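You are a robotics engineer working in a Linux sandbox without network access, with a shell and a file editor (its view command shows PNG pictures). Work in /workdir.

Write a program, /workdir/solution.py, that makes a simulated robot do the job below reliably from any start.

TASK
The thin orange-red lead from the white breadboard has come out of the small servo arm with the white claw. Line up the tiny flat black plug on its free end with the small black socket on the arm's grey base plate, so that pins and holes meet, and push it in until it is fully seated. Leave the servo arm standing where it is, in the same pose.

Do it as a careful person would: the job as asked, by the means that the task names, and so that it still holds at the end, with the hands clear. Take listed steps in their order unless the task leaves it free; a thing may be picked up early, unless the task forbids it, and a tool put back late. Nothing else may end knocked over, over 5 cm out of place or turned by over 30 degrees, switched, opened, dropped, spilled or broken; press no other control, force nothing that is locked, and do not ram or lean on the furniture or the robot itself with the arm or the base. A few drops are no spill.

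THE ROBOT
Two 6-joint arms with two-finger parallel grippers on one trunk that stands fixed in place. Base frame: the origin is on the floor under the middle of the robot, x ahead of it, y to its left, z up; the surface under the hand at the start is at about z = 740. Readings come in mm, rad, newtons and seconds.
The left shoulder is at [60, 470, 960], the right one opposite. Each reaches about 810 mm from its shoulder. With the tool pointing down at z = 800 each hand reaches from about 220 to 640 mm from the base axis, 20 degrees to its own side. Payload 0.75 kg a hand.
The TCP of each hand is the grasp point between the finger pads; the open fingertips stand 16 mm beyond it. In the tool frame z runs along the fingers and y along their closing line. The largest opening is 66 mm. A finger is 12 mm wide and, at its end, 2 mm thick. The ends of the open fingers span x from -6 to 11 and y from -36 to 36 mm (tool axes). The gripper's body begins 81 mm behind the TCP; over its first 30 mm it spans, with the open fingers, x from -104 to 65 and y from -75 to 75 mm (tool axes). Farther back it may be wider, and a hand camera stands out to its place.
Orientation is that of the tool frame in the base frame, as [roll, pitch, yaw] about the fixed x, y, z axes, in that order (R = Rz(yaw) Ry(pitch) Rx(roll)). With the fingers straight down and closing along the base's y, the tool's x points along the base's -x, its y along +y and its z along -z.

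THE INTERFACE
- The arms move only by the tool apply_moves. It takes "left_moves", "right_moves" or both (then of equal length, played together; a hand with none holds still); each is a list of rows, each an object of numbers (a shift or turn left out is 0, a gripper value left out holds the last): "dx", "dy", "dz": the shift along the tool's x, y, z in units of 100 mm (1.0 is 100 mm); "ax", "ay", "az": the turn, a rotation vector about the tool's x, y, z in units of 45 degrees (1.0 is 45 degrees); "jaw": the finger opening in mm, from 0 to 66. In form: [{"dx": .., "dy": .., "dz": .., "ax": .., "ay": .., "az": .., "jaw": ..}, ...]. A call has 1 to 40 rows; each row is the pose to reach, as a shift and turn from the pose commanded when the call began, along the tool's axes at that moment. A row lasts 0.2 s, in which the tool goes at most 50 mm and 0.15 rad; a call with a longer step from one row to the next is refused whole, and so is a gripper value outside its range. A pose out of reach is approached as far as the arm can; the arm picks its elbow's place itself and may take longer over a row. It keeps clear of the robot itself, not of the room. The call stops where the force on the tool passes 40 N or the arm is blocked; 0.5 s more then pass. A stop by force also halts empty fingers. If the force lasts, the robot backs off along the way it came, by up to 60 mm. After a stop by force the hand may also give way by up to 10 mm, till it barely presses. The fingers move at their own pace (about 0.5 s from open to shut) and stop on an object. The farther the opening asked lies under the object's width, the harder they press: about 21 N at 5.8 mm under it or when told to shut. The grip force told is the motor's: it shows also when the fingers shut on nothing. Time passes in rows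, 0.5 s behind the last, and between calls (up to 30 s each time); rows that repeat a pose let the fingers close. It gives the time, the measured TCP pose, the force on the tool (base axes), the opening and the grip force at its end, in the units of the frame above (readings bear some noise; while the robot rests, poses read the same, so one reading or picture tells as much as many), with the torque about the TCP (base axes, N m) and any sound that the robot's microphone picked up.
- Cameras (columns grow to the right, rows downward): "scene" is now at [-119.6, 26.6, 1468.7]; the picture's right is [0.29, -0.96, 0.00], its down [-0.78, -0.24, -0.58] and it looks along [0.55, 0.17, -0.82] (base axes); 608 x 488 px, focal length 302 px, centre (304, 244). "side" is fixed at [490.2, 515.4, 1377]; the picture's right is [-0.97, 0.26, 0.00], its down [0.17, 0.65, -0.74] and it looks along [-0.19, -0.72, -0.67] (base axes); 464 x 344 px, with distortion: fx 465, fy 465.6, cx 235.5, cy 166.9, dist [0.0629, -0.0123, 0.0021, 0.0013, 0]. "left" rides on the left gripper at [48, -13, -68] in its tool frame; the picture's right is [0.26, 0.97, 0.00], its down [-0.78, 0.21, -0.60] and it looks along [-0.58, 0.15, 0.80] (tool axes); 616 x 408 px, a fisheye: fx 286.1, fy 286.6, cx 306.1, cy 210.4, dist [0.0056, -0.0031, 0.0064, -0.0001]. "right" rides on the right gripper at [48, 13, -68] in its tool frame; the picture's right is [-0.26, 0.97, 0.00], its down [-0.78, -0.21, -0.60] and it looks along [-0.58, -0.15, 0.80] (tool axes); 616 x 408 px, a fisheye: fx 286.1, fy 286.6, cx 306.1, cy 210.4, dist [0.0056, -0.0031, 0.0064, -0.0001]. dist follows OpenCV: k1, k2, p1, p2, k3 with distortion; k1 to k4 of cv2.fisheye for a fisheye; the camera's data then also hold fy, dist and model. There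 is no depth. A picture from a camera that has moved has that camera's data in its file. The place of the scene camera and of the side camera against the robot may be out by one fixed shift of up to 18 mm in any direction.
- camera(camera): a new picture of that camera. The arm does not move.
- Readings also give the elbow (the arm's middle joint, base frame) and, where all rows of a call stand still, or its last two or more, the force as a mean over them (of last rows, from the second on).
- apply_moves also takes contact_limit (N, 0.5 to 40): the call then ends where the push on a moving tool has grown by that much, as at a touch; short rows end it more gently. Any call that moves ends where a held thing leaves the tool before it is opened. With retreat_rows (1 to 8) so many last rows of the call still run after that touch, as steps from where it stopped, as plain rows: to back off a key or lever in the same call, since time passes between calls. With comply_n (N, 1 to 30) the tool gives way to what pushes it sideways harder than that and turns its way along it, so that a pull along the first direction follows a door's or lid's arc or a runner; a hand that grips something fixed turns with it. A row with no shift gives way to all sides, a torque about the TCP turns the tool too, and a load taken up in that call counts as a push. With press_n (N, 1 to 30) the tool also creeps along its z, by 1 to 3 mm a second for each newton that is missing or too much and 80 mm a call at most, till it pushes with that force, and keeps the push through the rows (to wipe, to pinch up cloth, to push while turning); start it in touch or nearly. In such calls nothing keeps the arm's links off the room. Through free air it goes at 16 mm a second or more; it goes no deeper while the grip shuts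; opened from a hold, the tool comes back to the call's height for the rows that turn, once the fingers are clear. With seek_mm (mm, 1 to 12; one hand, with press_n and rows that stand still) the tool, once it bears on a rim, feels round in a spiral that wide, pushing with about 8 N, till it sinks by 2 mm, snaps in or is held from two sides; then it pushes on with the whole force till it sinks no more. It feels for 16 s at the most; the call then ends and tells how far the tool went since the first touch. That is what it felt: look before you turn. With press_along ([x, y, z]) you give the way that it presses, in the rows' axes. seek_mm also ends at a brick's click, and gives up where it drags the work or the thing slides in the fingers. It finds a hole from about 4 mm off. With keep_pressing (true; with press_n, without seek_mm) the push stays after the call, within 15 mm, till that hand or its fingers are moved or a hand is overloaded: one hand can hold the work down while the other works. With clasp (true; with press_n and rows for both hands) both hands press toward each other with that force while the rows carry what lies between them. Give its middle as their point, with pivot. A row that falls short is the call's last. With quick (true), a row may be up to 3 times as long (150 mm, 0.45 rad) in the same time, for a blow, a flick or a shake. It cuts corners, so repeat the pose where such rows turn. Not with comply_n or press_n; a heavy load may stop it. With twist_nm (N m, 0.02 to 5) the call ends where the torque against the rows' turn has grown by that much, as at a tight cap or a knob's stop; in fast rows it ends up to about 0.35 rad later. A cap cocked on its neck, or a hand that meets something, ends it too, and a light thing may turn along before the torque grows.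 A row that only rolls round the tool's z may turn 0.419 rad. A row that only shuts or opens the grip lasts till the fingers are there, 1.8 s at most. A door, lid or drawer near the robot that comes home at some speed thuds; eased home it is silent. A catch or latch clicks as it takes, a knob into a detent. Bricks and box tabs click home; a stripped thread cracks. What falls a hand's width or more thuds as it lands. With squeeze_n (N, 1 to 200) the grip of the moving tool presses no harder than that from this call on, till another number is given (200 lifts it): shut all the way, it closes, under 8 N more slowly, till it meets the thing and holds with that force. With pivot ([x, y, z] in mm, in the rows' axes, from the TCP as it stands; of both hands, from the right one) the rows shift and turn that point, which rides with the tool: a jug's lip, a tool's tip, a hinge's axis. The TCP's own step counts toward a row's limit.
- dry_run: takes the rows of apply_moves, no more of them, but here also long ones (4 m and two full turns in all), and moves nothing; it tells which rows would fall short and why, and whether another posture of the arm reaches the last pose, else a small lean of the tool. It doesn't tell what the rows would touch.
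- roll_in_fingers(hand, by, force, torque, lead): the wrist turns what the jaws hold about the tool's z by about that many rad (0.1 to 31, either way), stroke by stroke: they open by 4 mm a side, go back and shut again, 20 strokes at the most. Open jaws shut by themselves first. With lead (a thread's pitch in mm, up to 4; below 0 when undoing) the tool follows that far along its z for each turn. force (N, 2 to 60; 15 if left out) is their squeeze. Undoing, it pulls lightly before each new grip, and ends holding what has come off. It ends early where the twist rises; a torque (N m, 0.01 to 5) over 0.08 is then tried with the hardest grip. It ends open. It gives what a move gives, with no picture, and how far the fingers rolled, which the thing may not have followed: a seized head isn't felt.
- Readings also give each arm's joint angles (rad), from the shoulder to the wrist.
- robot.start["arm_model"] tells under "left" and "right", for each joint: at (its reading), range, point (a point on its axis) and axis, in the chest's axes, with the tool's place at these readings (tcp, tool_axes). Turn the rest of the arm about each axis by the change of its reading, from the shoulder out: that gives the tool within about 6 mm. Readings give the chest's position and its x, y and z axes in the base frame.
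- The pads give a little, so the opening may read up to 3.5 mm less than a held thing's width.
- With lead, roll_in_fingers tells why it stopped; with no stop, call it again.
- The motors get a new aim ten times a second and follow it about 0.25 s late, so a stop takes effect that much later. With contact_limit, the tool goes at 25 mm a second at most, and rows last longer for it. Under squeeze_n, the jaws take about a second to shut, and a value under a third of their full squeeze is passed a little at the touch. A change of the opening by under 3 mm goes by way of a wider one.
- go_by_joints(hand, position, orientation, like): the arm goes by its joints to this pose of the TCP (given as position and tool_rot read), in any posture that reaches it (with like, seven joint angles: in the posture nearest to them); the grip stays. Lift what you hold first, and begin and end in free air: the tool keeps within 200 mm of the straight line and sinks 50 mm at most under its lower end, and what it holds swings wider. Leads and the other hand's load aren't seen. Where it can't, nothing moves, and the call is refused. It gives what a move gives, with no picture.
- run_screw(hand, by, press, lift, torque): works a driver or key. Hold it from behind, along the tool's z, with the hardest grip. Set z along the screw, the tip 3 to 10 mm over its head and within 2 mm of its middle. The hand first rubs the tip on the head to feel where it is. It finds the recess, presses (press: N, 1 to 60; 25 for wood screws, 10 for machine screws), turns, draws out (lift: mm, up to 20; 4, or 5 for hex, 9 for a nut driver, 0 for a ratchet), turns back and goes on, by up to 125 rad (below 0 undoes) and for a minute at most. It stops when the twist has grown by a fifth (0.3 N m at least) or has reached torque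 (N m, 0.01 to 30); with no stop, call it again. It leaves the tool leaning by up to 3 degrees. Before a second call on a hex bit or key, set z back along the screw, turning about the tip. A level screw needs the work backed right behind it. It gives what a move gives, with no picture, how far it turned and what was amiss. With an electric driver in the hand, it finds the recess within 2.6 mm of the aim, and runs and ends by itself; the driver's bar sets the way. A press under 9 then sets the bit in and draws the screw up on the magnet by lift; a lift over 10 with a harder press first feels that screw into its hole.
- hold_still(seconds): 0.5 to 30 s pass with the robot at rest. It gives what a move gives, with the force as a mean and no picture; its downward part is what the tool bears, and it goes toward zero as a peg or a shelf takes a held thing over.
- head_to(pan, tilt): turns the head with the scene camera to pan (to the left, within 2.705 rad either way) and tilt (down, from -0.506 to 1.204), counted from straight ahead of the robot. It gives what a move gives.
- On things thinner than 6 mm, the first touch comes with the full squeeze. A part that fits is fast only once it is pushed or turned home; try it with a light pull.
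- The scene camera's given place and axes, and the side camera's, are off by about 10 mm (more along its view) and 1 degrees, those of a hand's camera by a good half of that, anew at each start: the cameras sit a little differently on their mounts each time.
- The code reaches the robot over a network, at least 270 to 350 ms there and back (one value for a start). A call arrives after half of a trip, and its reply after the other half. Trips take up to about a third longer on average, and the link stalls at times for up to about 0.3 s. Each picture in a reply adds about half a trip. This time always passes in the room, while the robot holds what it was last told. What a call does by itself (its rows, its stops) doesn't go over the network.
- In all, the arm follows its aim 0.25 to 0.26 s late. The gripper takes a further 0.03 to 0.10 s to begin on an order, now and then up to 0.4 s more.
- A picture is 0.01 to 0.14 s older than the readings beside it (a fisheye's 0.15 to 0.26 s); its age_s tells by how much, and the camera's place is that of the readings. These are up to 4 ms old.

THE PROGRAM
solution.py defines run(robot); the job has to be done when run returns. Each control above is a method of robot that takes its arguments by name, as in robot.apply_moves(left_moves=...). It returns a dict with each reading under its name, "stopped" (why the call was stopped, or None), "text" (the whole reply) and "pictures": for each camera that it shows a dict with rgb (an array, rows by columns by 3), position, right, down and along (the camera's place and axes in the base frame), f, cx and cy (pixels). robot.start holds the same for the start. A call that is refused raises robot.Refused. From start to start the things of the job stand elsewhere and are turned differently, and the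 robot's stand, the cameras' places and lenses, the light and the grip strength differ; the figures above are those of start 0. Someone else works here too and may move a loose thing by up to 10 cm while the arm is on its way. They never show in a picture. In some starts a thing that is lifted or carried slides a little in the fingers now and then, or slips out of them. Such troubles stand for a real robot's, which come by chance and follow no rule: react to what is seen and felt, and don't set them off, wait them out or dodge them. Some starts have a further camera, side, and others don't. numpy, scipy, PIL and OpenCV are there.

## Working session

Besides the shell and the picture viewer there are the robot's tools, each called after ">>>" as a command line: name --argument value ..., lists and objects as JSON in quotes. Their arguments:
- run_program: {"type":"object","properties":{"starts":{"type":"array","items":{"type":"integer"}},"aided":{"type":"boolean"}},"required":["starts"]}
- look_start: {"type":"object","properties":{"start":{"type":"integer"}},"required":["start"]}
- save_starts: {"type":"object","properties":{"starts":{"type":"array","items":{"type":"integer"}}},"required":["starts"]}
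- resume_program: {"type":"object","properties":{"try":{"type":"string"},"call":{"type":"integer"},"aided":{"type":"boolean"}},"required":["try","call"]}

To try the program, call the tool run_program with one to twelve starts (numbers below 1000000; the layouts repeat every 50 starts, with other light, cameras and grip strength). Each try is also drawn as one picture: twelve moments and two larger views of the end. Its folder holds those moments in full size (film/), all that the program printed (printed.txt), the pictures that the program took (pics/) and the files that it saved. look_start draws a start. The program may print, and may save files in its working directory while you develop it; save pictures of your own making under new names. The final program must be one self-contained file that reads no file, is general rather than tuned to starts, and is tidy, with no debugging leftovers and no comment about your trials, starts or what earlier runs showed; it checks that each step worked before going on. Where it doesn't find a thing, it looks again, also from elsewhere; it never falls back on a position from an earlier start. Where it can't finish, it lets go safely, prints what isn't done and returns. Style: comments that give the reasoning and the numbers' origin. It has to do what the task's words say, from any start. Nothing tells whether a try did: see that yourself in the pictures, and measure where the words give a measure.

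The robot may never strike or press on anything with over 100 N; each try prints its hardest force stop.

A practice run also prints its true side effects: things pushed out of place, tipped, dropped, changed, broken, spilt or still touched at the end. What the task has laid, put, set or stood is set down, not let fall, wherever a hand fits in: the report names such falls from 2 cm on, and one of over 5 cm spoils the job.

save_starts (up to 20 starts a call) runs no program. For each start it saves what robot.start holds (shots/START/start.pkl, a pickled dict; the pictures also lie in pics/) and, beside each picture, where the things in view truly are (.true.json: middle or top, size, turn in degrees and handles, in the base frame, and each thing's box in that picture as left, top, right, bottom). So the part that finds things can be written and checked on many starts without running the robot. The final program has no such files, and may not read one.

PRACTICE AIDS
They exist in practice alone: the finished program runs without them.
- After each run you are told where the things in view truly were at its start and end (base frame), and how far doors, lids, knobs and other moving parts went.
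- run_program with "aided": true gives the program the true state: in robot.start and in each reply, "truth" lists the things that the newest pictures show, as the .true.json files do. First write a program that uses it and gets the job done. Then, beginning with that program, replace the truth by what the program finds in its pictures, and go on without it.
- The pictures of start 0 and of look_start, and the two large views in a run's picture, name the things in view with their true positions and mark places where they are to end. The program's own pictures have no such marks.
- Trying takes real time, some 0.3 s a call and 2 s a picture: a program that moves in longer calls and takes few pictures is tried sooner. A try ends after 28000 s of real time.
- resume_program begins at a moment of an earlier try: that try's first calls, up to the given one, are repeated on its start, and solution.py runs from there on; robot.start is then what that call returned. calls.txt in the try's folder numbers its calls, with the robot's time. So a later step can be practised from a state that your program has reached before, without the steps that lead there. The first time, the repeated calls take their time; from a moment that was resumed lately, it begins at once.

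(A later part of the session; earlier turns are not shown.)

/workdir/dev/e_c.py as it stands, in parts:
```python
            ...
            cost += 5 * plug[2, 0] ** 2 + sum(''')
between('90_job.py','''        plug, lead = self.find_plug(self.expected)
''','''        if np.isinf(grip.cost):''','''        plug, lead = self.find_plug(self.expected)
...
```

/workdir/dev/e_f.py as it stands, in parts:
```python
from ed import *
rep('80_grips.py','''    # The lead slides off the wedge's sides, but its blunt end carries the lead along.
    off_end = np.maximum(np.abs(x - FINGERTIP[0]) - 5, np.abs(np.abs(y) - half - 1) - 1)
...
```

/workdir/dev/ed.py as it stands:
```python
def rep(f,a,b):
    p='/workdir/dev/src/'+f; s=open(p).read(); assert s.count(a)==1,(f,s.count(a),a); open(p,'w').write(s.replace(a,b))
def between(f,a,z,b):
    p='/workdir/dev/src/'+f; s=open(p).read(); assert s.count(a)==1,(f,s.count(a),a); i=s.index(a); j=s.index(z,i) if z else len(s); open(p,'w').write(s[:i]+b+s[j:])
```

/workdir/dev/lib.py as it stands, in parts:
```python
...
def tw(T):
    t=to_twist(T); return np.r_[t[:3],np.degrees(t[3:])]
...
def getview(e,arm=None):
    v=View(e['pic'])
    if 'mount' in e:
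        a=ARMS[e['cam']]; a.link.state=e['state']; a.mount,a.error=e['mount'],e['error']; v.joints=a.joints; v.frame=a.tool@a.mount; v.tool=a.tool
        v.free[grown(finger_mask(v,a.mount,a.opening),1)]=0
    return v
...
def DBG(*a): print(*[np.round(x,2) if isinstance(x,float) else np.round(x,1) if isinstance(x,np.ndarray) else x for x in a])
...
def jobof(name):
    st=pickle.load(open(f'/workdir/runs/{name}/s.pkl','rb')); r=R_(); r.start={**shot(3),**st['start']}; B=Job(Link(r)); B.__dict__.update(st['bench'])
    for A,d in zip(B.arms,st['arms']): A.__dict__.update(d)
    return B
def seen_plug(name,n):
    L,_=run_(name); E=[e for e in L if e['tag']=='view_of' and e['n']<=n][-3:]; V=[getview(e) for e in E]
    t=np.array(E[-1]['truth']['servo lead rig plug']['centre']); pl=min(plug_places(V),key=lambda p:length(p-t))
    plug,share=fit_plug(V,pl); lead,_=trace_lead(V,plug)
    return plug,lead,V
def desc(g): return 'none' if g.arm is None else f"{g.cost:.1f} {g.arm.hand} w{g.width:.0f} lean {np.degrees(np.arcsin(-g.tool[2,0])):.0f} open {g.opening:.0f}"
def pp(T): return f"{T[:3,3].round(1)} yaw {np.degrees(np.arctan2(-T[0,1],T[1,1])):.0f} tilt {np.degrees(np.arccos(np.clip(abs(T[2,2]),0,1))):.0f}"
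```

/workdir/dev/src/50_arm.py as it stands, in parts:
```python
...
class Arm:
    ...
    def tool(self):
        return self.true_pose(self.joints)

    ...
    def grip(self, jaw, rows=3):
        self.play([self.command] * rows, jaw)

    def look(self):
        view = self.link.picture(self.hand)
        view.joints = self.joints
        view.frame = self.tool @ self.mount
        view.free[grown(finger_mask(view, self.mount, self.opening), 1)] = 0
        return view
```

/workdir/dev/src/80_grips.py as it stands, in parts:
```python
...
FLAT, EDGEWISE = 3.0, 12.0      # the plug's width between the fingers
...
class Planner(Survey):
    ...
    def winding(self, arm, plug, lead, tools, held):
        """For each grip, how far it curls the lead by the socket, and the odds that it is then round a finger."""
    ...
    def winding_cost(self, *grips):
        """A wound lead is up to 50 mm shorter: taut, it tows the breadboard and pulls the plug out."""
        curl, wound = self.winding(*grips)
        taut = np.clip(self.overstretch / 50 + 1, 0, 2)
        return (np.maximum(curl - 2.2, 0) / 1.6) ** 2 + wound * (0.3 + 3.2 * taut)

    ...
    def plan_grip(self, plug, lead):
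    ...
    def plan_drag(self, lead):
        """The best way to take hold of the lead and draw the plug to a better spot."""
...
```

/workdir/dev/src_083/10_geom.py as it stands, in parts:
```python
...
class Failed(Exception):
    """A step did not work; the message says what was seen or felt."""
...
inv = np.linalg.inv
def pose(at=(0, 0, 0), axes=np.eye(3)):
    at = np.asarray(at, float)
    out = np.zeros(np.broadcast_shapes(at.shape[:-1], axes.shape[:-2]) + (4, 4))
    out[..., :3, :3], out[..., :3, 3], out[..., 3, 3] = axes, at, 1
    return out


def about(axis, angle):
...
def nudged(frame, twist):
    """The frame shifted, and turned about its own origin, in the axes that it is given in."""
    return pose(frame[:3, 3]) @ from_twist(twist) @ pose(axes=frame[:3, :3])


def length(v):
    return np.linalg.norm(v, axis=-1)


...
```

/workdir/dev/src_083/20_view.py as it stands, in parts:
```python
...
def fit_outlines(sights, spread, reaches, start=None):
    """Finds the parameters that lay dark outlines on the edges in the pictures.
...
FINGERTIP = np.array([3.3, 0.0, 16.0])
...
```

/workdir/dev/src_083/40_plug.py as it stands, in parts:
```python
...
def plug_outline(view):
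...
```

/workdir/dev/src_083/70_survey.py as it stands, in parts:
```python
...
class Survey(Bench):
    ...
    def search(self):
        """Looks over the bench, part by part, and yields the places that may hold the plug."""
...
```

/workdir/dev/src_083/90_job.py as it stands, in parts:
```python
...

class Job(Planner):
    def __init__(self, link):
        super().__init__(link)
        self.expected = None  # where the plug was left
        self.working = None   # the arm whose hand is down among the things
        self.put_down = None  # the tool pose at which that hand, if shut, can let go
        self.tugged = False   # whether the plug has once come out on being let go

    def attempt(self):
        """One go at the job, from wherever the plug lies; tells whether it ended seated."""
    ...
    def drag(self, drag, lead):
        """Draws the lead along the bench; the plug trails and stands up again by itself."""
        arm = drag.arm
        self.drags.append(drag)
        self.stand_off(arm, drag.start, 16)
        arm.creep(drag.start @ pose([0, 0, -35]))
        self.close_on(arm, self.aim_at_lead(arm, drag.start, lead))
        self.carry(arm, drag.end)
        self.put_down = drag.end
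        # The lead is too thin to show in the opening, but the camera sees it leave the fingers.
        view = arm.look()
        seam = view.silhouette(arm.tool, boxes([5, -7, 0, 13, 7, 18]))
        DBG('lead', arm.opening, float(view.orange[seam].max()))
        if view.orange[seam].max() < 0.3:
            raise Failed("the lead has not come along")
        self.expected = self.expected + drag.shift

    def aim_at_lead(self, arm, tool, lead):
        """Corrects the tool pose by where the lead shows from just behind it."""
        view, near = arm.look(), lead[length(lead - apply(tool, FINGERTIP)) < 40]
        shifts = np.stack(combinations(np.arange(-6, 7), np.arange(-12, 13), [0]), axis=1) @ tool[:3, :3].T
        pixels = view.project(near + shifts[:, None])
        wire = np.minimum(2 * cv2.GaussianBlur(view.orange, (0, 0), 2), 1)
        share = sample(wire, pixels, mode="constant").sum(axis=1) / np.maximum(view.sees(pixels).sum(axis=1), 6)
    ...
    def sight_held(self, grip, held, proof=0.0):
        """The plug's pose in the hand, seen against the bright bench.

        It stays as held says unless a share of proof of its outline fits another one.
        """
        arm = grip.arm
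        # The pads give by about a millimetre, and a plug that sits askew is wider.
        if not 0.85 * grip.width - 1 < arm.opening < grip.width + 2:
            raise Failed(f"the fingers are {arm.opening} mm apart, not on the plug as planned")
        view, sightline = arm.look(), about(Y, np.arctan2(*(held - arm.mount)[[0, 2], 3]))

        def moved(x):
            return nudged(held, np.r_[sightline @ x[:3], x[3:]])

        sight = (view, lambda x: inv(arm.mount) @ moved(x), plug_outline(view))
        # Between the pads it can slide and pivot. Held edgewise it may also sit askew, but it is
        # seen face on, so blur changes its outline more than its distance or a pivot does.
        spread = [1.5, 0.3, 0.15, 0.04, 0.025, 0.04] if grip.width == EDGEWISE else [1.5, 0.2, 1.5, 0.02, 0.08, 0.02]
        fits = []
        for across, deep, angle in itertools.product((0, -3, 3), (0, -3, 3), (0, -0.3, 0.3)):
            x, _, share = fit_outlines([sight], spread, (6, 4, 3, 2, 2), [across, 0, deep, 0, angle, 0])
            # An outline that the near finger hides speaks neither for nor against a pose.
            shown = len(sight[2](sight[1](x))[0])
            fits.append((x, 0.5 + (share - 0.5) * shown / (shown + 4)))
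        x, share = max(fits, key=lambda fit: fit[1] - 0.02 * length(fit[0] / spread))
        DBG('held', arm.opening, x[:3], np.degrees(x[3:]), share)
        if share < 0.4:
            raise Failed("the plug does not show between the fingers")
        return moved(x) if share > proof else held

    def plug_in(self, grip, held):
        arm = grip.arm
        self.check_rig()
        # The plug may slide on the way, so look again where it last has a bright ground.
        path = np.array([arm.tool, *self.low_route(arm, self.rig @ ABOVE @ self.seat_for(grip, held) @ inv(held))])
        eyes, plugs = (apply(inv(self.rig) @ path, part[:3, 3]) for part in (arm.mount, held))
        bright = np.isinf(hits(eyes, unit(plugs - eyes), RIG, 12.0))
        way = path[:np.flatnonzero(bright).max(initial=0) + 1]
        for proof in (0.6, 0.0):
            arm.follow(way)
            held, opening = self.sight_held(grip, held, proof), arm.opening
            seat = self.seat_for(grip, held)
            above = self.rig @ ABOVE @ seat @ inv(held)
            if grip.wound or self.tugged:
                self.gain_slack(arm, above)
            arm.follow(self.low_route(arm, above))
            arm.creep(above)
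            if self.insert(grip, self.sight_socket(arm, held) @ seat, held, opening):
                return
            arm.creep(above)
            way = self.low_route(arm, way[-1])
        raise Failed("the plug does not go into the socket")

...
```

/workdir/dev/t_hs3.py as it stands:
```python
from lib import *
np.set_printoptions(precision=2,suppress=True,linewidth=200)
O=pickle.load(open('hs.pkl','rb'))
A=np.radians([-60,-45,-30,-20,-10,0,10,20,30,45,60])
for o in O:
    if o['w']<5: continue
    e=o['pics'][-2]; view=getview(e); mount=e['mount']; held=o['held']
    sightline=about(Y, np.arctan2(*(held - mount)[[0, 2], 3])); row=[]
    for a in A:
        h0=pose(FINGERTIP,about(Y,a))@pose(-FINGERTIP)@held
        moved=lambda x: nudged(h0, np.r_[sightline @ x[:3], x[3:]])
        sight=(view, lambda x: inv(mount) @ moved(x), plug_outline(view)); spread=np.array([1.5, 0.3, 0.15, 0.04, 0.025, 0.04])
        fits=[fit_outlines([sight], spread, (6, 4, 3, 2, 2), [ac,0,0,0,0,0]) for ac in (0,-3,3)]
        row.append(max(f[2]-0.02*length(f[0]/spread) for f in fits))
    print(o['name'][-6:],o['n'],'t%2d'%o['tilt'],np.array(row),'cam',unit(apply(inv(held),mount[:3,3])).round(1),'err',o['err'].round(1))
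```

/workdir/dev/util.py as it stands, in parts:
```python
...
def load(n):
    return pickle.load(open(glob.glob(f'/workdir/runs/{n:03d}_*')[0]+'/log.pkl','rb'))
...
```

```bash
cd /workdir/dev; cp -r src src_084; cat ed.py; cat lib.py; cat t_hs.py | head -60; ls /workdir/runs | tail -30; time python t_hs3.py
```

```text
def rep(f,a,b):
    p='/workdir/dev/src/'+f; s=open(p).read(); assert s.count(a)==1,(f,s.count(a),a); open(p,'w').write(s.replace(a,b))
def between(f,a,z,b):
    p='/workdir/dev/src/'+f; s=open(p).read(); assert s.count(a)==1,(f,s.count(a),a); i=s.index(a); j=s.index(z,i) if z else len(s); open(p,'w').write(s[:i]+b+s[j:])
import glob as _g
from util import *
for _f in sorted(_g.glob('/workdir/dev/src/*.py')): exec(compile(open(_f).read(),_f,'exec'))
def toolpose(st,h): return pose(st[h+'_position'],Rotation.from_euler('xyz',st[h+'_tool_rot']).as_matrix())
def show(v,pts=None,k=1,crop=None,g=0.6,cols=None,mask=None):
    im=gam(np.ascontiguousarray(v.rgb[:,:,::-1]),g)
    if mask is not None:
        im=im.copy(); cv2.drawContours(im,cv2.findContours(mask.astype(np.uint8),cv2.RETR_LIST,cv2.CHAIN_APPROX_NONE)[0],-1,(255,100,0),1)
    x0,y0,x1,y1=[int(a) for a in crop] if crop is not None else (0,0,im.shape[1],im.shape[0])
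    im=cv2.warpAffine(im,np.array([[k,0,(.5-x0)*k-.5],[0,k,(.5-y0)*k-.5]]),(int((x1-x0)*k),int((y1-y0)*k)),flags=cv2.INTER_CUBIC)
    if pts is not None:
        for i,p in enumerate(pts):
            if np.all(np.abs(p)<3000): cv2.circle(im,(int(round((p[0]-x0+.5)*k-.5)),int(round((p[1]-y0+.5)*k-.5))),1 if k>1.5 else 0,(0,255,0) if cols is None else cols[i],-1)
    return im
def tw(T):
    t=to_twist(T); return np.r_[t[:3],np.degrees(t[3:])]
class R_: pass
def fakearm(hand,s=3):
    r=R_(); r.start=shot(s); return Arm(Link(r),hand)
def turn(x=0.,y=0.,z=0.): return Rotation.from_rotvec([x,y,z]).as_matrix()
def rigof(T):
    r=T['servo claw rig']; return pose(r['centre'][:2]+[740],about(Z,np.radians(r['yaw'])))
def getview(e,arm=None):
    v=View(e['pic'])
    if 'mount' in e:
        a=ARMS[e['cam']]; a.link.state=e['state']; a.mount,a.error=e['mount'],e['error']; v.joints=a.joints; v.frame=a.tool@a.mount; v.tool=a.tool
        v.free[grown(finger_mask(v,a.mount,a.opening),1)]=0
    return v
ARMS={h:fakearm(h) for h in HANDS}
def DBG(*a): print(*[np.round(x,2) if isinstance(x,float) else np.round(x,1) if isinstance(x,np.ndarray) else x for x in a])
def DBG2(*a): pass
def jobof(name):
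    st=pickle.load(open(f'/workdir/runs/{name}/s.pkl','rb')); r=R_(); r.start={**shot(3),**st['start']}; B=Job(Link(r)); B.__dict__.update(st['bench'])
    for A,d in zip(B.arms,st['arms']): A.__dict__.update(d)
    return B
def seen_plug(name,n):
    L,_=run_(name); E=[e for e in L if e['tag']=='view_of' and e['n']<=n][-3:]; V=[getview(e) for e in E]
    t=np.array(E[-1]['truth']['servo lead rig plug']['centre']); pl=min(plug_places(V),key=lambda p:length(p-t))
    plug,share=fit_plug(V,pl); lead,_=trace_lead(V,plug)
    return plug,lead,V
def desc(g): return 'none' if g.arm is None else f"{g.cost:.1f} {g.arm.hand} w{g.width:.0f} lean {np.degrees(np.arcsin(-g.tool[2,0])):.0f} open {g.opening:.0f}"
def pp(T): return f"{T[:3,3].round(1)} yaw {np.degrees(np.arctan2(-T[0,1],T[1,1])):.0f} tilt {np.degrees(np.arccos(np.clip(abs(T[2,2]),0,1))):.0f}"
from lib import *; import glob as _g, os
# collect all last-before-hover sightings with truth
out=[]
for d in sorted(_g.glob('/workdir/runs/0[5-9]*/moves.pkl')):
    name=d.split('/')[3]
    if int(name[:3])<58 or not os.path.exists(f'/workdir/runs/{name}/s.pkl') or not os.path.exists(f'/workdir/runs/{name}/detail.txt'): continue
    L,M=run_(name)
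    for i,e in enumerate(L):
        if e['tag']=='sight_socket' and 'servo lead rig plug' in e['truth']:
            p=e['truth']['servo lead rig plug']; out.append((name,e['n'],e['state'][e['cam']+'_gripper_width'],p['tilt']))
print(len(out)); print([o for o in out if o[3]>5])
print(np.bincount([min(o[3],20) for o in out if o[2]<5]),np.bincount([min(o[3],20) for o in out if o[2]>5]))
071_start849739
071_start85377
071_start912826
071_start921629
071_start942484
071_start950025
072_start521183
072_start521786
073_start521183
074_start521183
075_start521183
076_start521183
077_start521786
078_start521183
079_start521786
080_start24
081_start442
082_start24
083_start707
083_start712
083_start715
083_start724
083_start731
083_start733
083_start735
083_start736
083_start740
083_start742
083_start783
083_start786
art520 64 t 5 [0.58 0.45 0.43 0.5  0.87 0.88 0.91 0.94 0.82 0.9  0.75] cam [-0.9 -0.   0.4] err [ 0.4 -0.  -0.1]
art535 100 t 1 [0.53 0.5  0.48 0.46 0.88 0.94 0.94 0.95 0.94 0.95 0.55] cam [-0.9 -0.2  0.4] err [-3.1 -0.5  1.9]
art535 214 t 5 [0.55 0.53 0.55 0.58 0.71 0.95 0.8  0.72 0.76 0.66 0.67] cam [-0.8 -0.2  0.5] err [-0.4 -0.5  0.2]
art542 173 t 2 [0.17 0.22 0.43 0.37 0.33 0.51 0.19 0.14 0.21 0.14 0.12] cam [-0.3  0.1  1. ] err [ 0.3 -0.7 -1.1]
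art535 100 t 2 [0.46 0.45 0.48 0.49 0.88 0.94 0.94 0.95 0.94 0.95 0.59] cam [-0.9 -0.2  0.4] err [-2.6 -0.6  1.1]
art601 100 t 5 [0.47 0.5  0.5  0.59 0.89 0.91 0.91 0.89 0.91 0.9  0.52] cam [-1.  -0.   0.3] err [-1.7 -0.6  0.8]
art602 63 t 5 [0.49 0.47 0.81 0.89 0.89 0.93 0.92 0.92 0.84 0.7  0.74] cam [-0.8 -0.2  0.5] err [ 0.6  0.  -0.1]
art603 64 t 2 [0.88 0.66 0.57 0.72 0.73 0.94 0.67 0.43 0.39 0.4  0.37] cam [-0.5  0.2  0.8] err [-0.   0.3  0.1]
art608 65 t 1 [0.49 0.53 0.53 0.84 0.84 0.94 0.61 0.54 0.6  0.47 0.2 ] cam [0.1 0.1 1. ] err [0.8 0.7 1.8]
art610 63 t 7 [0.44 0.55 0.66 0.66 0.8  0.8  0.54 0.59 0.5  0.33 0.59] cam [-0.8 -0.3  0.5] err [-1.8 -1.1  0.5]
art614 62 t 4 [0.57 0.5  0.58 0.85 0.93 0.79 0.79 0.89 0.8  0.65 0.62] cam [-0.8 -0.2  0.6] err [ 0.7  0.4 -0.4]
art618 62 t 9 [0.36 0.56 0.53 0.52 0.61 0.87 0.64 0.48 0.56 0.49 0.6 ] cam [-0.8 -0.2  0.6] err [ 1.9  0.3 -0.4]
521183 64 t 4 [0.52 0.66 0.56 0.55 0.72 0.95 0.67 0.63 0.57 0.57 0.62] cam [-0.8 -0.   0.6] err [ 0.6  0.9 -0.3]
521183 101 t11 [0.37 0.56 0.52 0.56 0.7  0.89 0.91 0.9  0.87 0.71 0.73] cam [-0.9 -0.   0.5] err [ 1.5  0.1 -0.6]
521183 214 t 2 [0.56 0.64 0.6  0.51 0.61 0.88 0.73 0.71 0.69 0.74 0.68] cam [-0.7 -0.   0.7] err [-2.1  0.4  1.7]
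art733 65 t18 [0.43 0.37 0.72 0.83 0.69 0.63 0.52 0.52 0.54 0.48 0.53] cam [-0.8 -0.1  0.6] err [ 1.9  0.5 -2.8]
art733 175 t70 [0.27 0.43 0.88 0.55 0.6  0.54 0.7  0.73 0.72 0.61 0.6 ] cam [-0.8 -0.1  0.6] err [ 5.6  0.3 -0.4]
art735 101 t 5 [0.67 0.46 0.49 0.51 0.71 0.95 0.95 0.94 0.9  0.88 0.48] cam [-0.9 -0.2  0.4] err [-1.1 -0.7  0.4]
art740 101 t 4 [0.62 0.56 0.53 0.62 0.88 0.96 0.94 0.94 0.92 0.92 0.84] cam [-0.9 -0.1  0.4] err [-0.2  0.1  0.3]
art783 65 t 5 [0.5  0.66 0.57 0.56 0.69 0.95 0.62 0.64 0.59 0.6  0.62] cam [-0.8 -0.   0.6] err [ 1.2  0.2 -0.8]
real	0m6.161s
user	0m5.809s
sys	0m0.321s
```

```bash
cd /workdir/dev; cat > e_h.py <<'EOF'
from ed import *
between('90_job.py','''        view, sightline = arm.look(), about(Y''','''    def plug_in(self''','''        view = arm.look()
        score, share, found = fit_held(view, arm.mount, held, grip.width)
        # A taut lead may swing it about the fingertips, but only a far better fit proves that.
        swings = pose(FINGERTIP, about(Y, np.array([-0.55, -0.35, 0.35, 0.55]))) @ pose(-FINGERTIP)
        if score < 0.75 and grip.width == EDGEWISE:
            fits = [(score + 0.15, share, found)] + [fit_held(view, arm.mount, swung, grip.width) for swung in swings @ held]
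            score, share, found = max(fits, key=lambda fit: fit[0])
        DBG('held', arm.opening, (found - held)[:3, 3], tw(found @ inv(held))[3:], share)
        if share < 0.4:
            raise Failed("the plug does not show between the fingers")
        return found if share > proof else held

''')
rep('90_job.py','''class Job(Planner):
''','''def fit_held(view, mount, held, width):
    """Fits the plug in the hand, starting from held; gives a score, the outline's share and the pose."""
    sightline = about(Y, np.arctan2(*(held - mount)[[0, 2], 3]))

    def moved(x):
        return nudged(held, np.r_[sightline @ x[:3], x[3:]])

    sight = (view, lambda x: inv(mount) @ moved(x), plug_outline(view))
    # Between the pads it can slide and pivot. Held edgewise it may also sit askew, but it is
    # seen face on, so blur changes its outline more than its distance or a pivot does.
    spread = [1.5, 0.3, 0.15, 0.04, 0.025, 0.04] if width == EDGEWISE else [1.5, 0.2, 1.5, 0.02, 0.08, 0.02]
    fits = []
    for across, deep, angle in itertools.product((0, -3, 3), (0, -3, 3), (0, -0.3, 0.3)):
        x, _, share = fit_outlines([sight], spread, (6, 4, 3, 2, 2), [across, 0, deep, 0, angle, 0])
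        # An outline that the near finger hides speaks neither for nor against a pose.
        shown = len(sight[2](sight[1](x))[0])
        share = 0.5 + (share - 0.5) * shown / (shown + 4)
        fits.append((share - 0.02 * length(x / spread), share, moved(x)))
    return max(fits, key=lambda fit: fit[0])


class Job(Planner):
''')
EOF
python e_h.py; sed -n 1,60p t_hs2.py; cat > t_hs4.py <<'EOF'
from lib import *; import time
np.set_printoptions(precision=2,suppress=True,linewidth=200)
O=pickle.load(open('hs.pkl','rb'))
for o in O:
    if o['w']<5: continue
    e=o['pics'][-2]; view=getview(e); mount=e['mount']; held=o['held']; t=time.time()
    sw=pose(FINGERTIP, about(Y, np.array([0,-0.55, -0.35, 0.35, 0.55]))) @ pose(-FINGERTIP)
    F=[fit_held(view,mount,h,12.0) for h in sw@held]
    print(o['name'][-6:],o['n'],'t%2d'%o['tilt'],np.array([f[0] for f in F]),np.array([tw(f[2]@inv(held))[4] for f in F]).round(),round(time.time()-t,1))
EOF
python t_hs4.py
```

```text
from lib import *; import glob as _g, os, re
out=[]
for d in sorted(_g.glob('/workdir/runs/0[5-9]*/moves.pkl')):
    name=d.split('/')[3]
    if int(name[:3])<58 or not os.path.exists(f'/workdir/runs/{name}/s.pkl') or not os.path.exists(f'/workdir/runs/{name}/detail.txt'): continue
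    L,M=run_(name); B=jobof(name); txt=open(f'/workdir/runs/{name}/detail.txt').read()
    for i,e in enumerate(L):
        if e['tag']=='sight_socket' and 'servo lead rig plug' in e['truth']:
            p=e['truth']['servo lead rig plug']
            m=re.search(rf"^{e['n']} hover \[([^\]]*)\] yaw (\S+) tilt (\d+)",txt,re.M)
            if not m: continue
            seats=re.findall(r"^(\d+) seat \S+ \[([^\]]*)\]",txt,re.M); s=[np.array(b.split(),float) for a,b in seats if int(a)<e['n']]
            R=Rotation.from_rotvec(np.radians(s[-1][3:])).as_matrix() if s else np.eye(3)
            v=getview(e); held=inv(v.tool)@B.rig@pose(np.array(m[1].split(),float),R)
            hs=[x for x in L[:i] if x['tag']=='sight_held'][-2:]
            out.append(dict(name=name,n=e['n'],w=e['state'][e['cam']+'_gripper_width'],tilt=p['tilt'],seat=R,held=held,pics=hs+[e],err=apply(inv(rigof(e['truth'])),p['centre'])-np.array(m[1].split(),float)))
pickle.dump(out,open('hs.pkl','wb')); print(len(out))
ims=[]
for o in out:
    if o['tilt']>5 and o['n'] not in(279,175):
        for e in o['pics'][:2]:
            v=getview(e); inc=inv(e['mount'])@o['held']; c=v.pixels(inc[:3,3]).astype(int)
            pts=np.vstack([v.pixels(apply(inc,box_outline(PLUG,inv(inc)[:3,3],1.5)[0])),v.pixels(apply(inc,[[0,0,z] for z in (6,9,12,15)]))])
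            im=show(v,pts,k=2.6,crop=(c[0]-55,c[1]-45,c[0]+55,c[1]+55),g=0.6); cv2.putText(im,f"{o['name'][-3:]} {e['n']} t{o['tilt']}",(2,12),0,0.45,(255,0,0),1); ims.append(im)
mont(ims,4,'/tmp/a.png')
art520 64 t 5 [0.84 0.48 0.5  0.88 0.79] [ -2. -31. -19.  20.  30.] 0.8
art535 100 t 1 [0.87 0.47 0.47 0.88 0.88] [  1. -31. -20.  20.  33.] 0.8
art535 214 t 5 [0.9  0.56 0.61 0.69 0.76] [  1. -32. -20.  20.  31.] 0.8
art542 173 t 2 [0.51 0.47 0.71 0.28 0.27] [  1. -33. -20.  19.  31.] 0.8
art535 100 t 2 [0.87 0.48 0.49 0.89 0.88] [  1. -31. -20.  20.  32.] 0.8
art601 100 t 5 [0.86 0.51 0.57 0.85 0.86] [ -0. -31. -16.  21.  32.] 0.8
art602 63 t 5 [0.86 0.77 0.83 0.84 0.78] [  0. -31. -20.  20.  31.] 0.8
art603 64 t 2 [0.85 0.55 0.67 0.5  0.4 ] [  0. -32. -20.  20.  31.] 0.8
art608 65 t 1 [0.87 0.52 0.78 0.53 0.58] [ -0. -31. -15.  20.  31.] 0.8
art610 63 t 7 [0.75 0.63 0.63 0.55 0.53] [ -3. -31. -20.  20.  32.] 0.8
art614 62 t 4 [0.75 0.56 0.81 0.87 0.76] [  0. -31. -14.  20.  30.] 0.8
art618 62 t 9 [0.88 0.52 0.52 0.5  0.58] [  0. -31. -20.  20.  31.] 0.8
521183 64 t 4 [0.89 0.57 0.54 0.61 0.6 ] [  0. -31. -20.  20.  32.] 0.8
521183 101 t11 [0.85 0.55 0.55 0.85 0.83] [  1. -32. -20.  22.  32.] 0.8
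521183 214 t 2 [0.84 0.58 0.54 0.68 0.66] [  1. -31. -20.  20.  32.] 0.8
art733 65 t18 [0.61 0.66 0.78 0.47 0.58] [  0. -31. -20.  20.  31.] 0.8
art733 175 t70 [0.53 0.83 0.57 0.7  0.69] [ -0. -34. -19.  20.  31.] 0.8
art735 101 t 5 [0.89 0.5  0.51 0.89 0.85] [  1. -31. -20.  20.  31.] 0.8
art740 101 t 4 [0.9  0.54 0.64 0.89 0.87] [ -1. -31. -19.  19.  30.] 0.8
art783 65 t 5 [0.89 0.58 0.56 0.62 0.61] [  0. -31. -20.  20.  32.] 0.8
```

```bash
cd /workdir/dev; python - <<'EOF'
from ed import *
rep('90_job.py','''but only a far better fit proves that.''','''but only a good and far better fit proves that.''')
rep('90_job.py','''            fits = [(score + 0.15, share, found)] + [fit_held(view, arm.mount, swung, grip.width) for swung in swings @ held]
            score, share, found = max(fits, key=lambda fit: fit[0])
''','''            fits = [fit_held(view, arm.mount, swung, grip.width) for swung in swings @ held]
            _, share, found = max((max(score + 0.15, 0.75), share, found), *fits, key=lambda fit: fit[0])
''')
EOF
cat t_all2.py; cat t_wo.py; nproc; grep -h -B1 "wound [01]\.[1-9]\|wound 1" /workdir/runs/0[5-8]*/printed.txt | head -0; for f in /workdir/runs/0[5-8]*/printed.txt; do if grep -q "wound 0\.[3-9]\|wound 1" $f; then echo $f $(grep -B1 "wound 0\.[3-9]\|wound 1" $f | sed 's/.*grip//' | tr '\n' ' ' | cut -c1-200) $(grep END $f | cut -c1-18); fi; done
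```

```text
from lib import *; import os, lib
from multiprocessing import Pool
S=pickle.load(open('sights.pkl','rb')); D={}; idx={}
for s in S:
    i=idx[s[0]]=idx.get(s[0],-1)+1
    if i<2: D[int(s[0].split('start')[1])%50,i]=s
def one(key):
    name,n,plug,lead=D[key]; B=jobof(name); g=B.plan_grip(plug,lead)
    return key,(name,n,desc(g),None if g.arm is None else float(B.winding(g.arm,plug,lead,g.tool[None],g.held[None])[1][0]))
with Pool(2) as p: out=dict(p.map(one,sorted(D)))
pickle.dump(out,open(sys.argv[1],'wb')); print(len(out))
if len(sys.argv)>2:
    old=pickle.load(open(sys.argv[2],'rb'))
    for k in out:
        if old[k][2]!=out[k][2]: print(k,out[k][0],old[k][2],'%.1f'%(old[k][3] or 0),'->',out[k][2],'%.1f'%(out[k][3] or 0))
from lib import *
import os
np.set_printoptions(precision=2,suppress=True,linewidth=200)
for f in sorted(glob.glob('/workdir/runs/0[56]*/s.pkl')):
    name=f.split('/')[-2]
    if not os.path.exists(f.replace('s.pkl','moves.pkl')): continue
    M=pickle.load(open(f.replace('s.pkl','moves.pkl'),'rb')); B=jobof(name)
    for m in [m for m in M if m['tag']=='ease_off'][-1:]:
        A=B.arms[HANDS.index(m['hand'])]; B.link.state={m['hand']+'_gripper_width':m['w']+14}; T=A.true_pose(m['q']); w=B.way_out(A,T)
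        t=tw(inv(T)@w[-1])[3:]
        if length(t)>1: print(name,m['hand'],t,'bend',round(m['q'][2]-A.crank,2),(A.joints_for(np.array([T@STAND_OFF,w[-1]]))[:,2]-A.crank),B.clearance(w,m['w']+14).round(),B.clearance(T@pose(np.outer([0.04,0.19,.45,1],STAND_OFF[:3,3])),m['w']+14).round())
2
/workdir/runs/061_start403/printed.txt 5.9 right w12 lean 10 open 20 wound 1.00 est 521 END 130 306.0 TRUE
/workdir/runs/061_start412/printed.txt 14.3 left w3 lean 39 open 27 wound 1.00 est 542 END 130 320.8 TRUE
/workdir/runs/061_start442/printed.txt 13.8 right w3 lean -15 open 21 wound 0.87 est 554 -- 25.0 right w3 lean -6 open 19 wound 1.00 est 554 -- 12.2 right w3 lean -5 open 19 wound 0.79 est 554 -- 12.3 right w3 lean -5 open 27 END 555 1282.3 TRU
/workdir/runs/061_start449/printed.txt 11.4 left w3 lean 43 open 17 wound 1.00 est 519 END 129 294.0 TRUE
/workdir/runs/064_start507/printed.txt 9.6 right w3 lean -23 open 19 wound 1.00 est 476 END 205 441.7 TRUE
/workdir/runs/064_start535/printed.txt 9.9 right w3 lean -20 open 21 wound 0.69 est 448 END 241 493.7 TRUE
/workdir/runs/064_start542/printed.txt 7.4 right w12 lean 44 open 20 wound 0.82 est 527 END 199 488.2 TRUE
/workdir/runs/067_start603/printed.txt 6.0 right w12 lean 9 open 20 wound 1.00 est 541 END 91 182.4 TRUE
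/workdir/runs/067_start612/printed.txt 12.0 left w3 lean 42 open 27 wound 1.00 est 552 END 168 378.1 TRUE
/workdir/runs/068_start613/printed.txt 6.0 right w3 lean -12 open 22 wound 0.36 est 356 END 95 202.0 TRUE
/workdir/runs/068_start621/printed.txt 4.6 left w3 lean 48 open 11 wound 0.60 est 455 END 102 207.6 TRUE
/workdir/runs/072_start521183/printed.txt 1.8 left w12 lean 24 open 20 wound 0.77 est 413 END 93 190.4 TRUE
/workdir/runs/078_start521183/printed.txt 2.5 left w12 lean 21 open 20 wound 0.97 est 415 END 244 745.7 TRUE
/workdir/runs/079_start521786/printed.txt 5.9 right w12 lean 16 open 20 wound 0.31 est 484 -- 6.1 right w3 lean 7 open 17 wound 0.31 est 484 END 205 937.9 TRUE
/workdir/runs/081_start442/printed.txt 25.0 right w3 lean 17 open 19 wound 1.00 est 553 END 303 1130.4 TRU
/workdir/runs/083_start733/printed.txt 1.6 left w12 lean 24 open 20 wound 0.77 est 408 -- 7.3 left w3 lean 1 open 21 wound 1.00 est 408 -- 9.7 right w3 lean 35 open 21 wound 1.00 est 408 END 371 606.1 TRUE
/workdir/runs/083_start735/printed.txt 10.0 right w3 lean -20 open 21 wound 0.66 est 454 END 130 292.4 TRUE
/workdir/runs/083_start740/printed.txt 3.8 left w3 lean -20 open 19 wound 1.00 est 431 END 129 277.9 TRUE
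/workdir/runs/083_start783/printed.txt 2.5 left w12 lean 24 open 20 wound 0.77 est 426 END 91 192.9 TRUE
```

```bash
cd /workdir/dev; cat > t_33.py <<'EOF'
from lib import *; import lib,time
for name in ('083_start733','083_start783'):
    B=jobof(name); import re
    n=int(re.search(r'^\[(\d+)\].*grip',open(f'/workdir/runs/{name}/printed.txt').read(),re.M)[1])
    plug,lead,V=seen_plug(name,n); B.seen=[(plug,lead)]
    for base in (0.3,1.2,2.0):
        def wc(self,*g):
            curl,wound=self.winding(*g); taut=np.clip(self.overstretch/50+1,0,2)
            return (np.maximum(curl-2.2,0)/1.6)**2+wound*(base+3.2*taut)
        Job.winding_cost=wc
        g=B.plan_grip(plug,lead); d=B.plan_drag(lead)
        print(name,base,pp(plug),desc(g),[float(a[0].round(2)) for a in B.winding(g.arm,plug,lead,g.tool[None],g.held[None])],'drag',round(d.cost,1),d.arm and d.arm.hand,None if d.arm is None else (d.shift.round(),tw(d.end@inv(d.start))[5].round()))
    print(pp(B.rig),B.controller[:3,3])
EOF
python t_33.py; ls -d /workdir/runs/*start*[38]3 
```

```text
083_start733 0.3 [281.5  59.5 745.9] yaw 166 tilt 0 1.6 left w12 lean 24 open 20 [2.55, 0.77] drag 2.6 left (array([-34.,  62.,   0.]), np.float64(0.0))
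083_start733 1.2 [281.5  59.5 745.9] yaw 166 tilt 0 2.3 left w12 lean 24 open 20 [2.55, 0.77] drag 2.6 left (array([-34.,  62.,   0.]), np.float64(0.0))
083_start733 2.0 [281.5  59.5 745.9] yaw 166 tilt 0 2.9 right w3 lean 23 open 17 [3.73, 0.0] drag 2.7 left (array([-34.,  62.,   0.]), np.float64(0.0))
[391.8 -60.7 740. ] yaw 17 tilt 0 [590.37 261.53 740.  ]
083_start783 0.3 [281.3  58.6 746.2] yaw 165 tilt 1 2.5 left w12 lean 24 open 20 [2.55, 0.77] drag 2.6 left (array([-37.,  64.,   0.]), np.float64(0.0))
083_start783 1.2 [281.3  58.6 746.2] yaw 165 tilt 1 2.7 right w3 lean 22 open 17 [3.73, 0.0] drag 2.7 left (array([-37.,  64.,   0.]), np.float64(0.0))
083_start783 2.0 [281.3  58.6 746.2] yaw 165 tilt 1 2.7 right w3 lean 22 open 17 [3.73, 0.0] drag 2.8 left (array([-37.,  64.,   0.]), np.float64(0.0))
[390.6 -61.2 740. ] yaw 17 tilt 0 [601.71 274.4  740.  ]
/workdir/runs/058_start33
/workdir/runs/071_start521183
/workdir/runs/072_start521183
/workdir/runs/073_start521183
/workdir/runs/074_start521183
/workdir/runs/075_start521183
/workdir/runs/076_start521183
/workdir/runs/078_start521183
/workdir/runs/083_start733
/workdir/runs/083_start783
```

```bash
cd /workdir/dev; python - <<'EOF'
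from ed import *
rep('80_grips.py','wound * (0.3 + 3.2 * taut)','wound * (1.8 + 2.5 * taut)')
rep('80_grips.py','''"""A wound lead is up to 50 mm shorter: taut, it tows the breadboard and pulls the plug out."""''','''"""A wound lead levers at the plug and is up to 50 mm shorter: taut, it tows the breadboard."""''')
EOF
./mk.sh
```

```text
1943 ../solution.py
```

>>> run_program --starts '[833,883,933,983,824,874,831,881,813,810,829,821]' --aided true

```text
start 833: the program ran to its end; ended at 265 s after 146 calls; force stops 0; side effects: none; picture: runs/084_start833/film.png
truly, at the start (base frame, mm): servo lead rig plug middle [286.0, 57.0, 746.0], turned 165.0 degrees; servo claw rig middle [396.0, -62.0, 765.0], turned 18.0 degrees; claw turntable middle [397.0, -65.0, 815.0], turned to -0.0 degrees (shut -75.0, open 75.0); claw boom middle [443.0, -57.0, 826.0], turned to -0.0 degrees (shut -25.0, open 50.0); claw thumb middle [522.0, -1.0, 828.0], turned to 17.5 degrees (shut 0.0, open 35.0); claw wrist middle [493.0, -37.0, 815.0], turned to 0.0 degrees (shut -75.0, open 75.0); servo lead middle [510.0, 131.0, 764.0]; knob board middle [522.0, 187.0, 760.0], turned -52.0 degrees; claw finger middle [534.0, -39.0, 828.0], turned to 17.5 degrees (shut 0.0, open 35.0); crocodile clip middle [550.0, 262.0, 800.0], turned -142.0 degrees; claw wire middle [566.0, 244.0, 798.0]; roll wire middle [553.0, 266.0, 793.0]; pan wire middle [555.0, 265.0, 794.0]; tilt wire middle [599.0, 230.0, 801.0]; crocodile clip middle [608.0, 188.0, 793.0], turned -142.0 degrees; weight disc middle [598.0, 263.0, 768.0], turned -102.0 degrees
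truly, at the end (base frame, mm): servo lead rig plug middle [340.0, -58.0, 762.0], turned 18.0 degrees; servo claw rig middle [396.0, -62.0, 765.0], turned 18.0 degrees; crocodile clip middle [550.0, 262.0, 800.0], turned -142.0 degrees; stripboard middle [475.0, -695.0, 748.0], turned -84.0 degrees; test cube middle [650.0, -435.0, 748.0], turned -78.0 degrees; pliers middle [557.0, -715.0, 748.0], turned -94.0 degrees; breadboard middle [634.0, 271.0, 806.0], turned -142.0 degrees; weight disc middle [598.0, 263.0, 768.0], turned -102.0 degrees; fibreboard base plate middle [632.0, 351.0, 742.0], turned -113.0 degrees; screw dish middle [680.0, -510.0, 753.0], turned -90.0 degrees; knob board middle [522.0, 187.0, 760.0], turned -52.0 degrees; crocodile clip middle [608.0, 188.0, 793.0], turned -142.0 degrees; claw turntable middle [397.0, -65.0, 815.0], turned to 0.0 degrees (shut -75.0, open 75.0)
truly, parts that move: claw turntable turns from -75 (shut) to 75 (open) degrees: -0 at the start, -0 to -0 on the way, 0 at the end; claw boom turns from -25 (shut) to 50 (open) degrees: -0 at the start, -0.4 to -0 on the way, -0.4 at the end; claw thumb turns from 0 (shut) to 35 (open) degrees: 17.5 at the start, 17.5 to 17.5 on the way, 17.5 at the end; claw wrist turns from -75 (shut) to 75 (open) degrees: 0 at the start, 0 to 0.2 on the way, 0.2 at the end; claw finger turns from 0 (shut) to 35 (open) degrees: 17.5 at the start, 17.5 to 17.5 on the way, 17.5 at the end; tilt knob turns from -150 (shut) to 150 (open) degrees: -50 at the start, -50 to -50 on the way, -50 at the end; roll knob turns from -150 (shut) to 150 (open) degrees: -0 at the start, -0 to -0 on the way, -0 at the end; pan knob turns from -150 (shut) to 150 (open) degrees: 0 at the start, 0 to 0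 on the way, -0 at the end
stored s.pkl 29
[39] [282.3  59.9 745.8] yaw 165 tilt 1 34 grip 2.6 right w3 lean 22 open 17
   wound 0.00 est 418
  [125] ['heard: snap']
ins 2.5 -1 5 [-0.4 -1.5 -1.8 -4.7  0.1 -0.1] 2.2
END 146 265.2 TRUE [340.0, -58.0, 762.0] inrig [-52.   21.1  22. ] yaw 18.0 tilt 0

start 883: the program ran to its end; ended at 212 s after 92 calls; force stops 0; side effects: none; picture: runs/084_start883/film.png
truly, at the start (base frame, mm): servo lead rig plug middle [286.0, 57.0, 746.0], turned 165.0 degrees; servo claw rig middle [396.0, -62.0, 765.0], turned 18.0 degrees; claw turntable middle [397.0, -66.0, 815.0], turned to -0.0 degrees (shut -75.0, open 75.0); claw boom middle [443.0, -57.0, 826.0], turned to -0.0 degrees (shut -25.0, open 50.0); claw thumb middle [522.0, -1.0, 828.0], turned to 17.5 degrees (shut 0.0, open 35.0); claw wrist middle [493.0, -38.0, 815.0], turned to 0.0 degrees (shut -75.0, open 75.0); servo lead middle [510.0, 131.0, 764.0]; claw finger middle [534.0, -39.0, 828.0], turned to 17.5 degrees (shut 0.0, open 35.0); knob board middle [522.0, 187.0, 760.0], turned -52.0 degrees; crocodile clip middle [550.0, 262.0, 800.0], turned -142.0 degrees; claw wire middle [566.0, 244.0, 798.0]; roll wire middle [553.0, 266.0, 793.0]; pan wire middle [555.0, 265.0, 794.0]; tilt wire middle [599.0, 230.0, 801.0]; crocodile clip middle [609.0, 188.0, 793.0], turned -142.0 degrees; weight disc middle [599.0, 263.0, 768.0], turned -102.0 degrees
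truly, at the end (base frame, mm): servo lead rig plug middle [340.0, -58.0, 762.0], turned 17.0 degrees; servo claw rig middle [396.0, -62.0, 765.0], turned 18.0 degrees; crocodile clip middle [550.0, 262.0, 800.0], turned -142.0 degrees; roll wire middle [553.0, 266.0, 793.0]; pan wire middle [555.0, 265.0, 794.0]; stripboard middle [475.0, -695.0, 748.0], turned -84.0 degrees; claw wire middle [566.0, 244.0, 798.0]; test cube middle [650.0, -435.0, 748.0], turned -78.0 degrees; breadboard middle [634.0, 271.0, 806.0], turned -142.0 degrees; weight disc middle [598.0, 263.0, 768.0], turned -102.0 degrees; fibreboard base plate middle [632.0, 350.0, 742.0], turned -113.0 degrees; tilt wire middle [599.0, 230.0, 801.0]; pliers middle [557.0, -716.0, 748.0], turned -94.0 degrees; screw dish middle [680.0, -510.0, 753.0], turned -90.0 degrees; knob board middle [522.0, 187.0, 760.0], turned -52.0 degrees; crocodile clip middle [608.0, 188.0, 793.0], turned -142.0 degrees
truly, parts that move: claw turntable turns from -75 (shut) to 75 (open) degrees: -0 at the start, -0 to -0 on the way, 0 at the end; claw boom turns from -25 (shut) to 50 (open) degrees: -0 at the start, -0.1 to -0 on the way, -0.1 at the end; claw thumb turns from 0 (shut) to 35 (open) degrees: 17.5 at the start, 17.5 to 17.5 on the way, 17.5 at the end; claw wrist turns from -75 (shut) to 75 (open) degrees: 0 at the start, 0 to 0 on the way, 0 at the end; claw finger turns from 0 (shut) to 35 (open) degrees: 17.5 at the start, 17.5 to 17.5 on the way, 17.5 at the end; claw knob turns from -150 (shut) to 150 (open) degrees: 0 at the start, 0 to 0 on the way, 0 at the end; tilt knob turns from -150 (shut) to 150 (open) degrees: -50 at the start, -50 to -50 on the way, -50 at the end; roll knob turns from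 -150 (shut) to 150 (open) degrees: -0 at the start, -0 to -0 on the way, -0 at the end
stored s.pkl 30
[40] [280.8  58.8 745.4] yaw 165 tilt 1 43 grip 2.6 right w3 lean 22 open 17
   wound 0.00 est 414
  [71] ['heard: snap']
ins 0 0 0 [-0.   0.3 -0.1  0.2 -0.1  0. ] 2.2
END 92 211.8 TRUE [340.0, -58.0, 762.0] inrig [-52.   21.1  22. ] yaw 17.0 tilt 0

start 933: the program ran to its end; ended at 222 s after 96 calls; force stops 0; side effects: none; picture: runs/084_start933/film.png
truly, at the start (base frame, mm): servo lead rig plug middle [286.0, 57.0, 746.0], turned 165.0 degrees; servo claw rig middle [396.0, -62.0, 765.0], turned 18.0 degrees; claw turntable middle [397.0, -66.0, 815.0], turned to -0.0 degrees (shut -75.0, open 75.0); claw boom middle [443.0, -57.0, 826.0], turned to -0.0 degrees (shut -25.0, open 50.0); claw wrist middle [493.0, -38.0, 815.0], turned to 0.0 degrees (shut -75.0, open 75.0); claw finger middle [534.0, -39.0, 828.0], turned to 17.5 degrees (shut 0.0, open 35.0); claw thumb middle [522.0, -1.0, 828.0], turned to 17.5 degrees (shut 0.0, open 35.0); pan knob middle [474.0, 219.0, 769.0], turned to 0.0 degrees (shut -150.0, open 150.0); servo lead middle [510.0, 131.0, 764.0]; knob board middle [522.0, 187.0, 760.0], turned -52.0 degrees; crocodile clip middle [550.0, 262.0, 800.0], turned -142.0 degrees; claw wire middle [566.0, 244.0, 798.0]; roll wire middle [553.0, 266.0, 793.0]; pan wire middle [555.0, 265.0, 794.0]; tilt wire middle [599.0, 230.0, 801.0]; crocodile clip middle [609.0, 188.0, 793.0], turned -142.0 degrees
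truly, at the end (base frame, mm): servo lead rig plug middle [340.0, -58.0, 762.0], turned 16.0 degrees; servo claw rig middle [396.0, -62.0, 765.0], turned 18.0 degrees; stripboard middle [475.0, -695.0, 748.0], turned -84.0 degrees; test cube middle [650.0, -435.0, 748.0], turned -78.0 degrees; pliers middle [557.0, -716.0, 748.0], turned -94.0 degrees; breadboard middle [634.0, 271.0, 806.0], turned -142.0 degrees; weight disc middle [598.0, 263.0, 768.0], turned -102.0 degrees; fibreboard base plate middle [632.0, 350.0, 742.0], turned -113.0 degrees; screw dish middle [680.0, -510.0, 753.0], turned -90.0 degrees; knob board middle [522.0, 187.0, 760.0], turned -52.0 degrees; claw turntable middle [397.0, -66.0, 815.0], turned to 0.0 degrees (shut -75.0, open 75.0)
truly, parts that move: claw turntable turns from -75 (shut) to 75 (open) degrees: -0 at the start, -0 to -0 on the way, 0 at the end; claw boom turns from -25 (shut) to 50 (open) degrees: -0 at the start, -0.1 to -0 on the way, -0.1 at the end; claw wrist turns from -75 (shut) to 75 (open) degrees: 0 at the start, 0 to 0 on the way, 0 at the end; claw finger turns from 0 (shut) to 35 (open) degrees: 17.5 at the start, 17.5 to 17.5 on the way, 17.5 at the end; claw thumb turns from 0 (shut) to 35 (open) degrees: 17.5 at the start, 17.5 to 17.5 on the way, 17.5 at the end; pan knob turns from -150 (shut) to 150 (open) degrees: 0 at the start, 0 to 0 on the way, 0 at the end; tilt knob turns from -150 (shut) to 150 (open) degrees: -50 at the start, -50 to -50 on the way, -50 at the end; roll knob turns from -150 (shut) to 150 (open) degrees: -0 at the start, -0 to -0 on the way, -0 at the end
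stored s.pkl 31
[41] [282.1  58.9 746. ] yaw 165 tilt 0 33 grip 2.6 right w3 lean 23 open 17
   wound 0.00 est 417
  [75] ['heard: snap']
ins 0 -1 0 [-1.   0.7 -1.6  0.1  0.  -0.2] 2.3
END 96 221.4 TRUE [340.0, -58.0, 762.0] inrig [-52.   21.1  22. ] yaw 16.0 tilt 0

start 983: the program ran to its end; ended at 204 s after 92 calls; force stops 0; side effects: none; picture: runs/084_start983/film.png
truly, at the start (base frame, mm): servo lead rig plug middle [286.0, 57.0, 746.0], turned 165.0 degrees; servo claw rig middle [396.0, -62.0, 765.0], turned 18.0 degrees; claw turntable middle [397.0, -65.0, 815.0], turned to -0.0 degrees (shut -75.0, open 75.0); claw boom middle [443.0, -57.0, 826.0], turned to -0.0 degrees (shut -25.0, open 50.0); claw wrist middle [493.0, -37.0, 815.0], turned to 0.0 degrees (shut -75.0, open 75.0); claw thumb middle [522.0, -1.0, 828.0], turned to 17.5 degrees (shut 0.0, open 35.0); pan knob middle [474.0, 219.0, 769.0], turned to 0.0 degrees (shut -150.0, open 150.0); claw finger middle [534.0, -39.0, 828.0], turned to 17.5 degrees (shut 0.0, open 35.0); servo lead middle [510.0, 131.0, 764.0]; knob board middle [522.0, 187.0, 760.0], turned -52.0 degrees; crocodile clip middle [550.0, 262.0, 800.0], turned -142.0 degrees; claw wire middle [566.0, 244.0, 798.0]; roll wire middle [553.0, 266.0, 793.0]; pan wire middle [555.0, 265.0, 794.0]; tilt wire middle [599.0, 230.0, 801.0]; crocodile clip middle [608.0, 188.0, 793.0], turned -142.0 degrees
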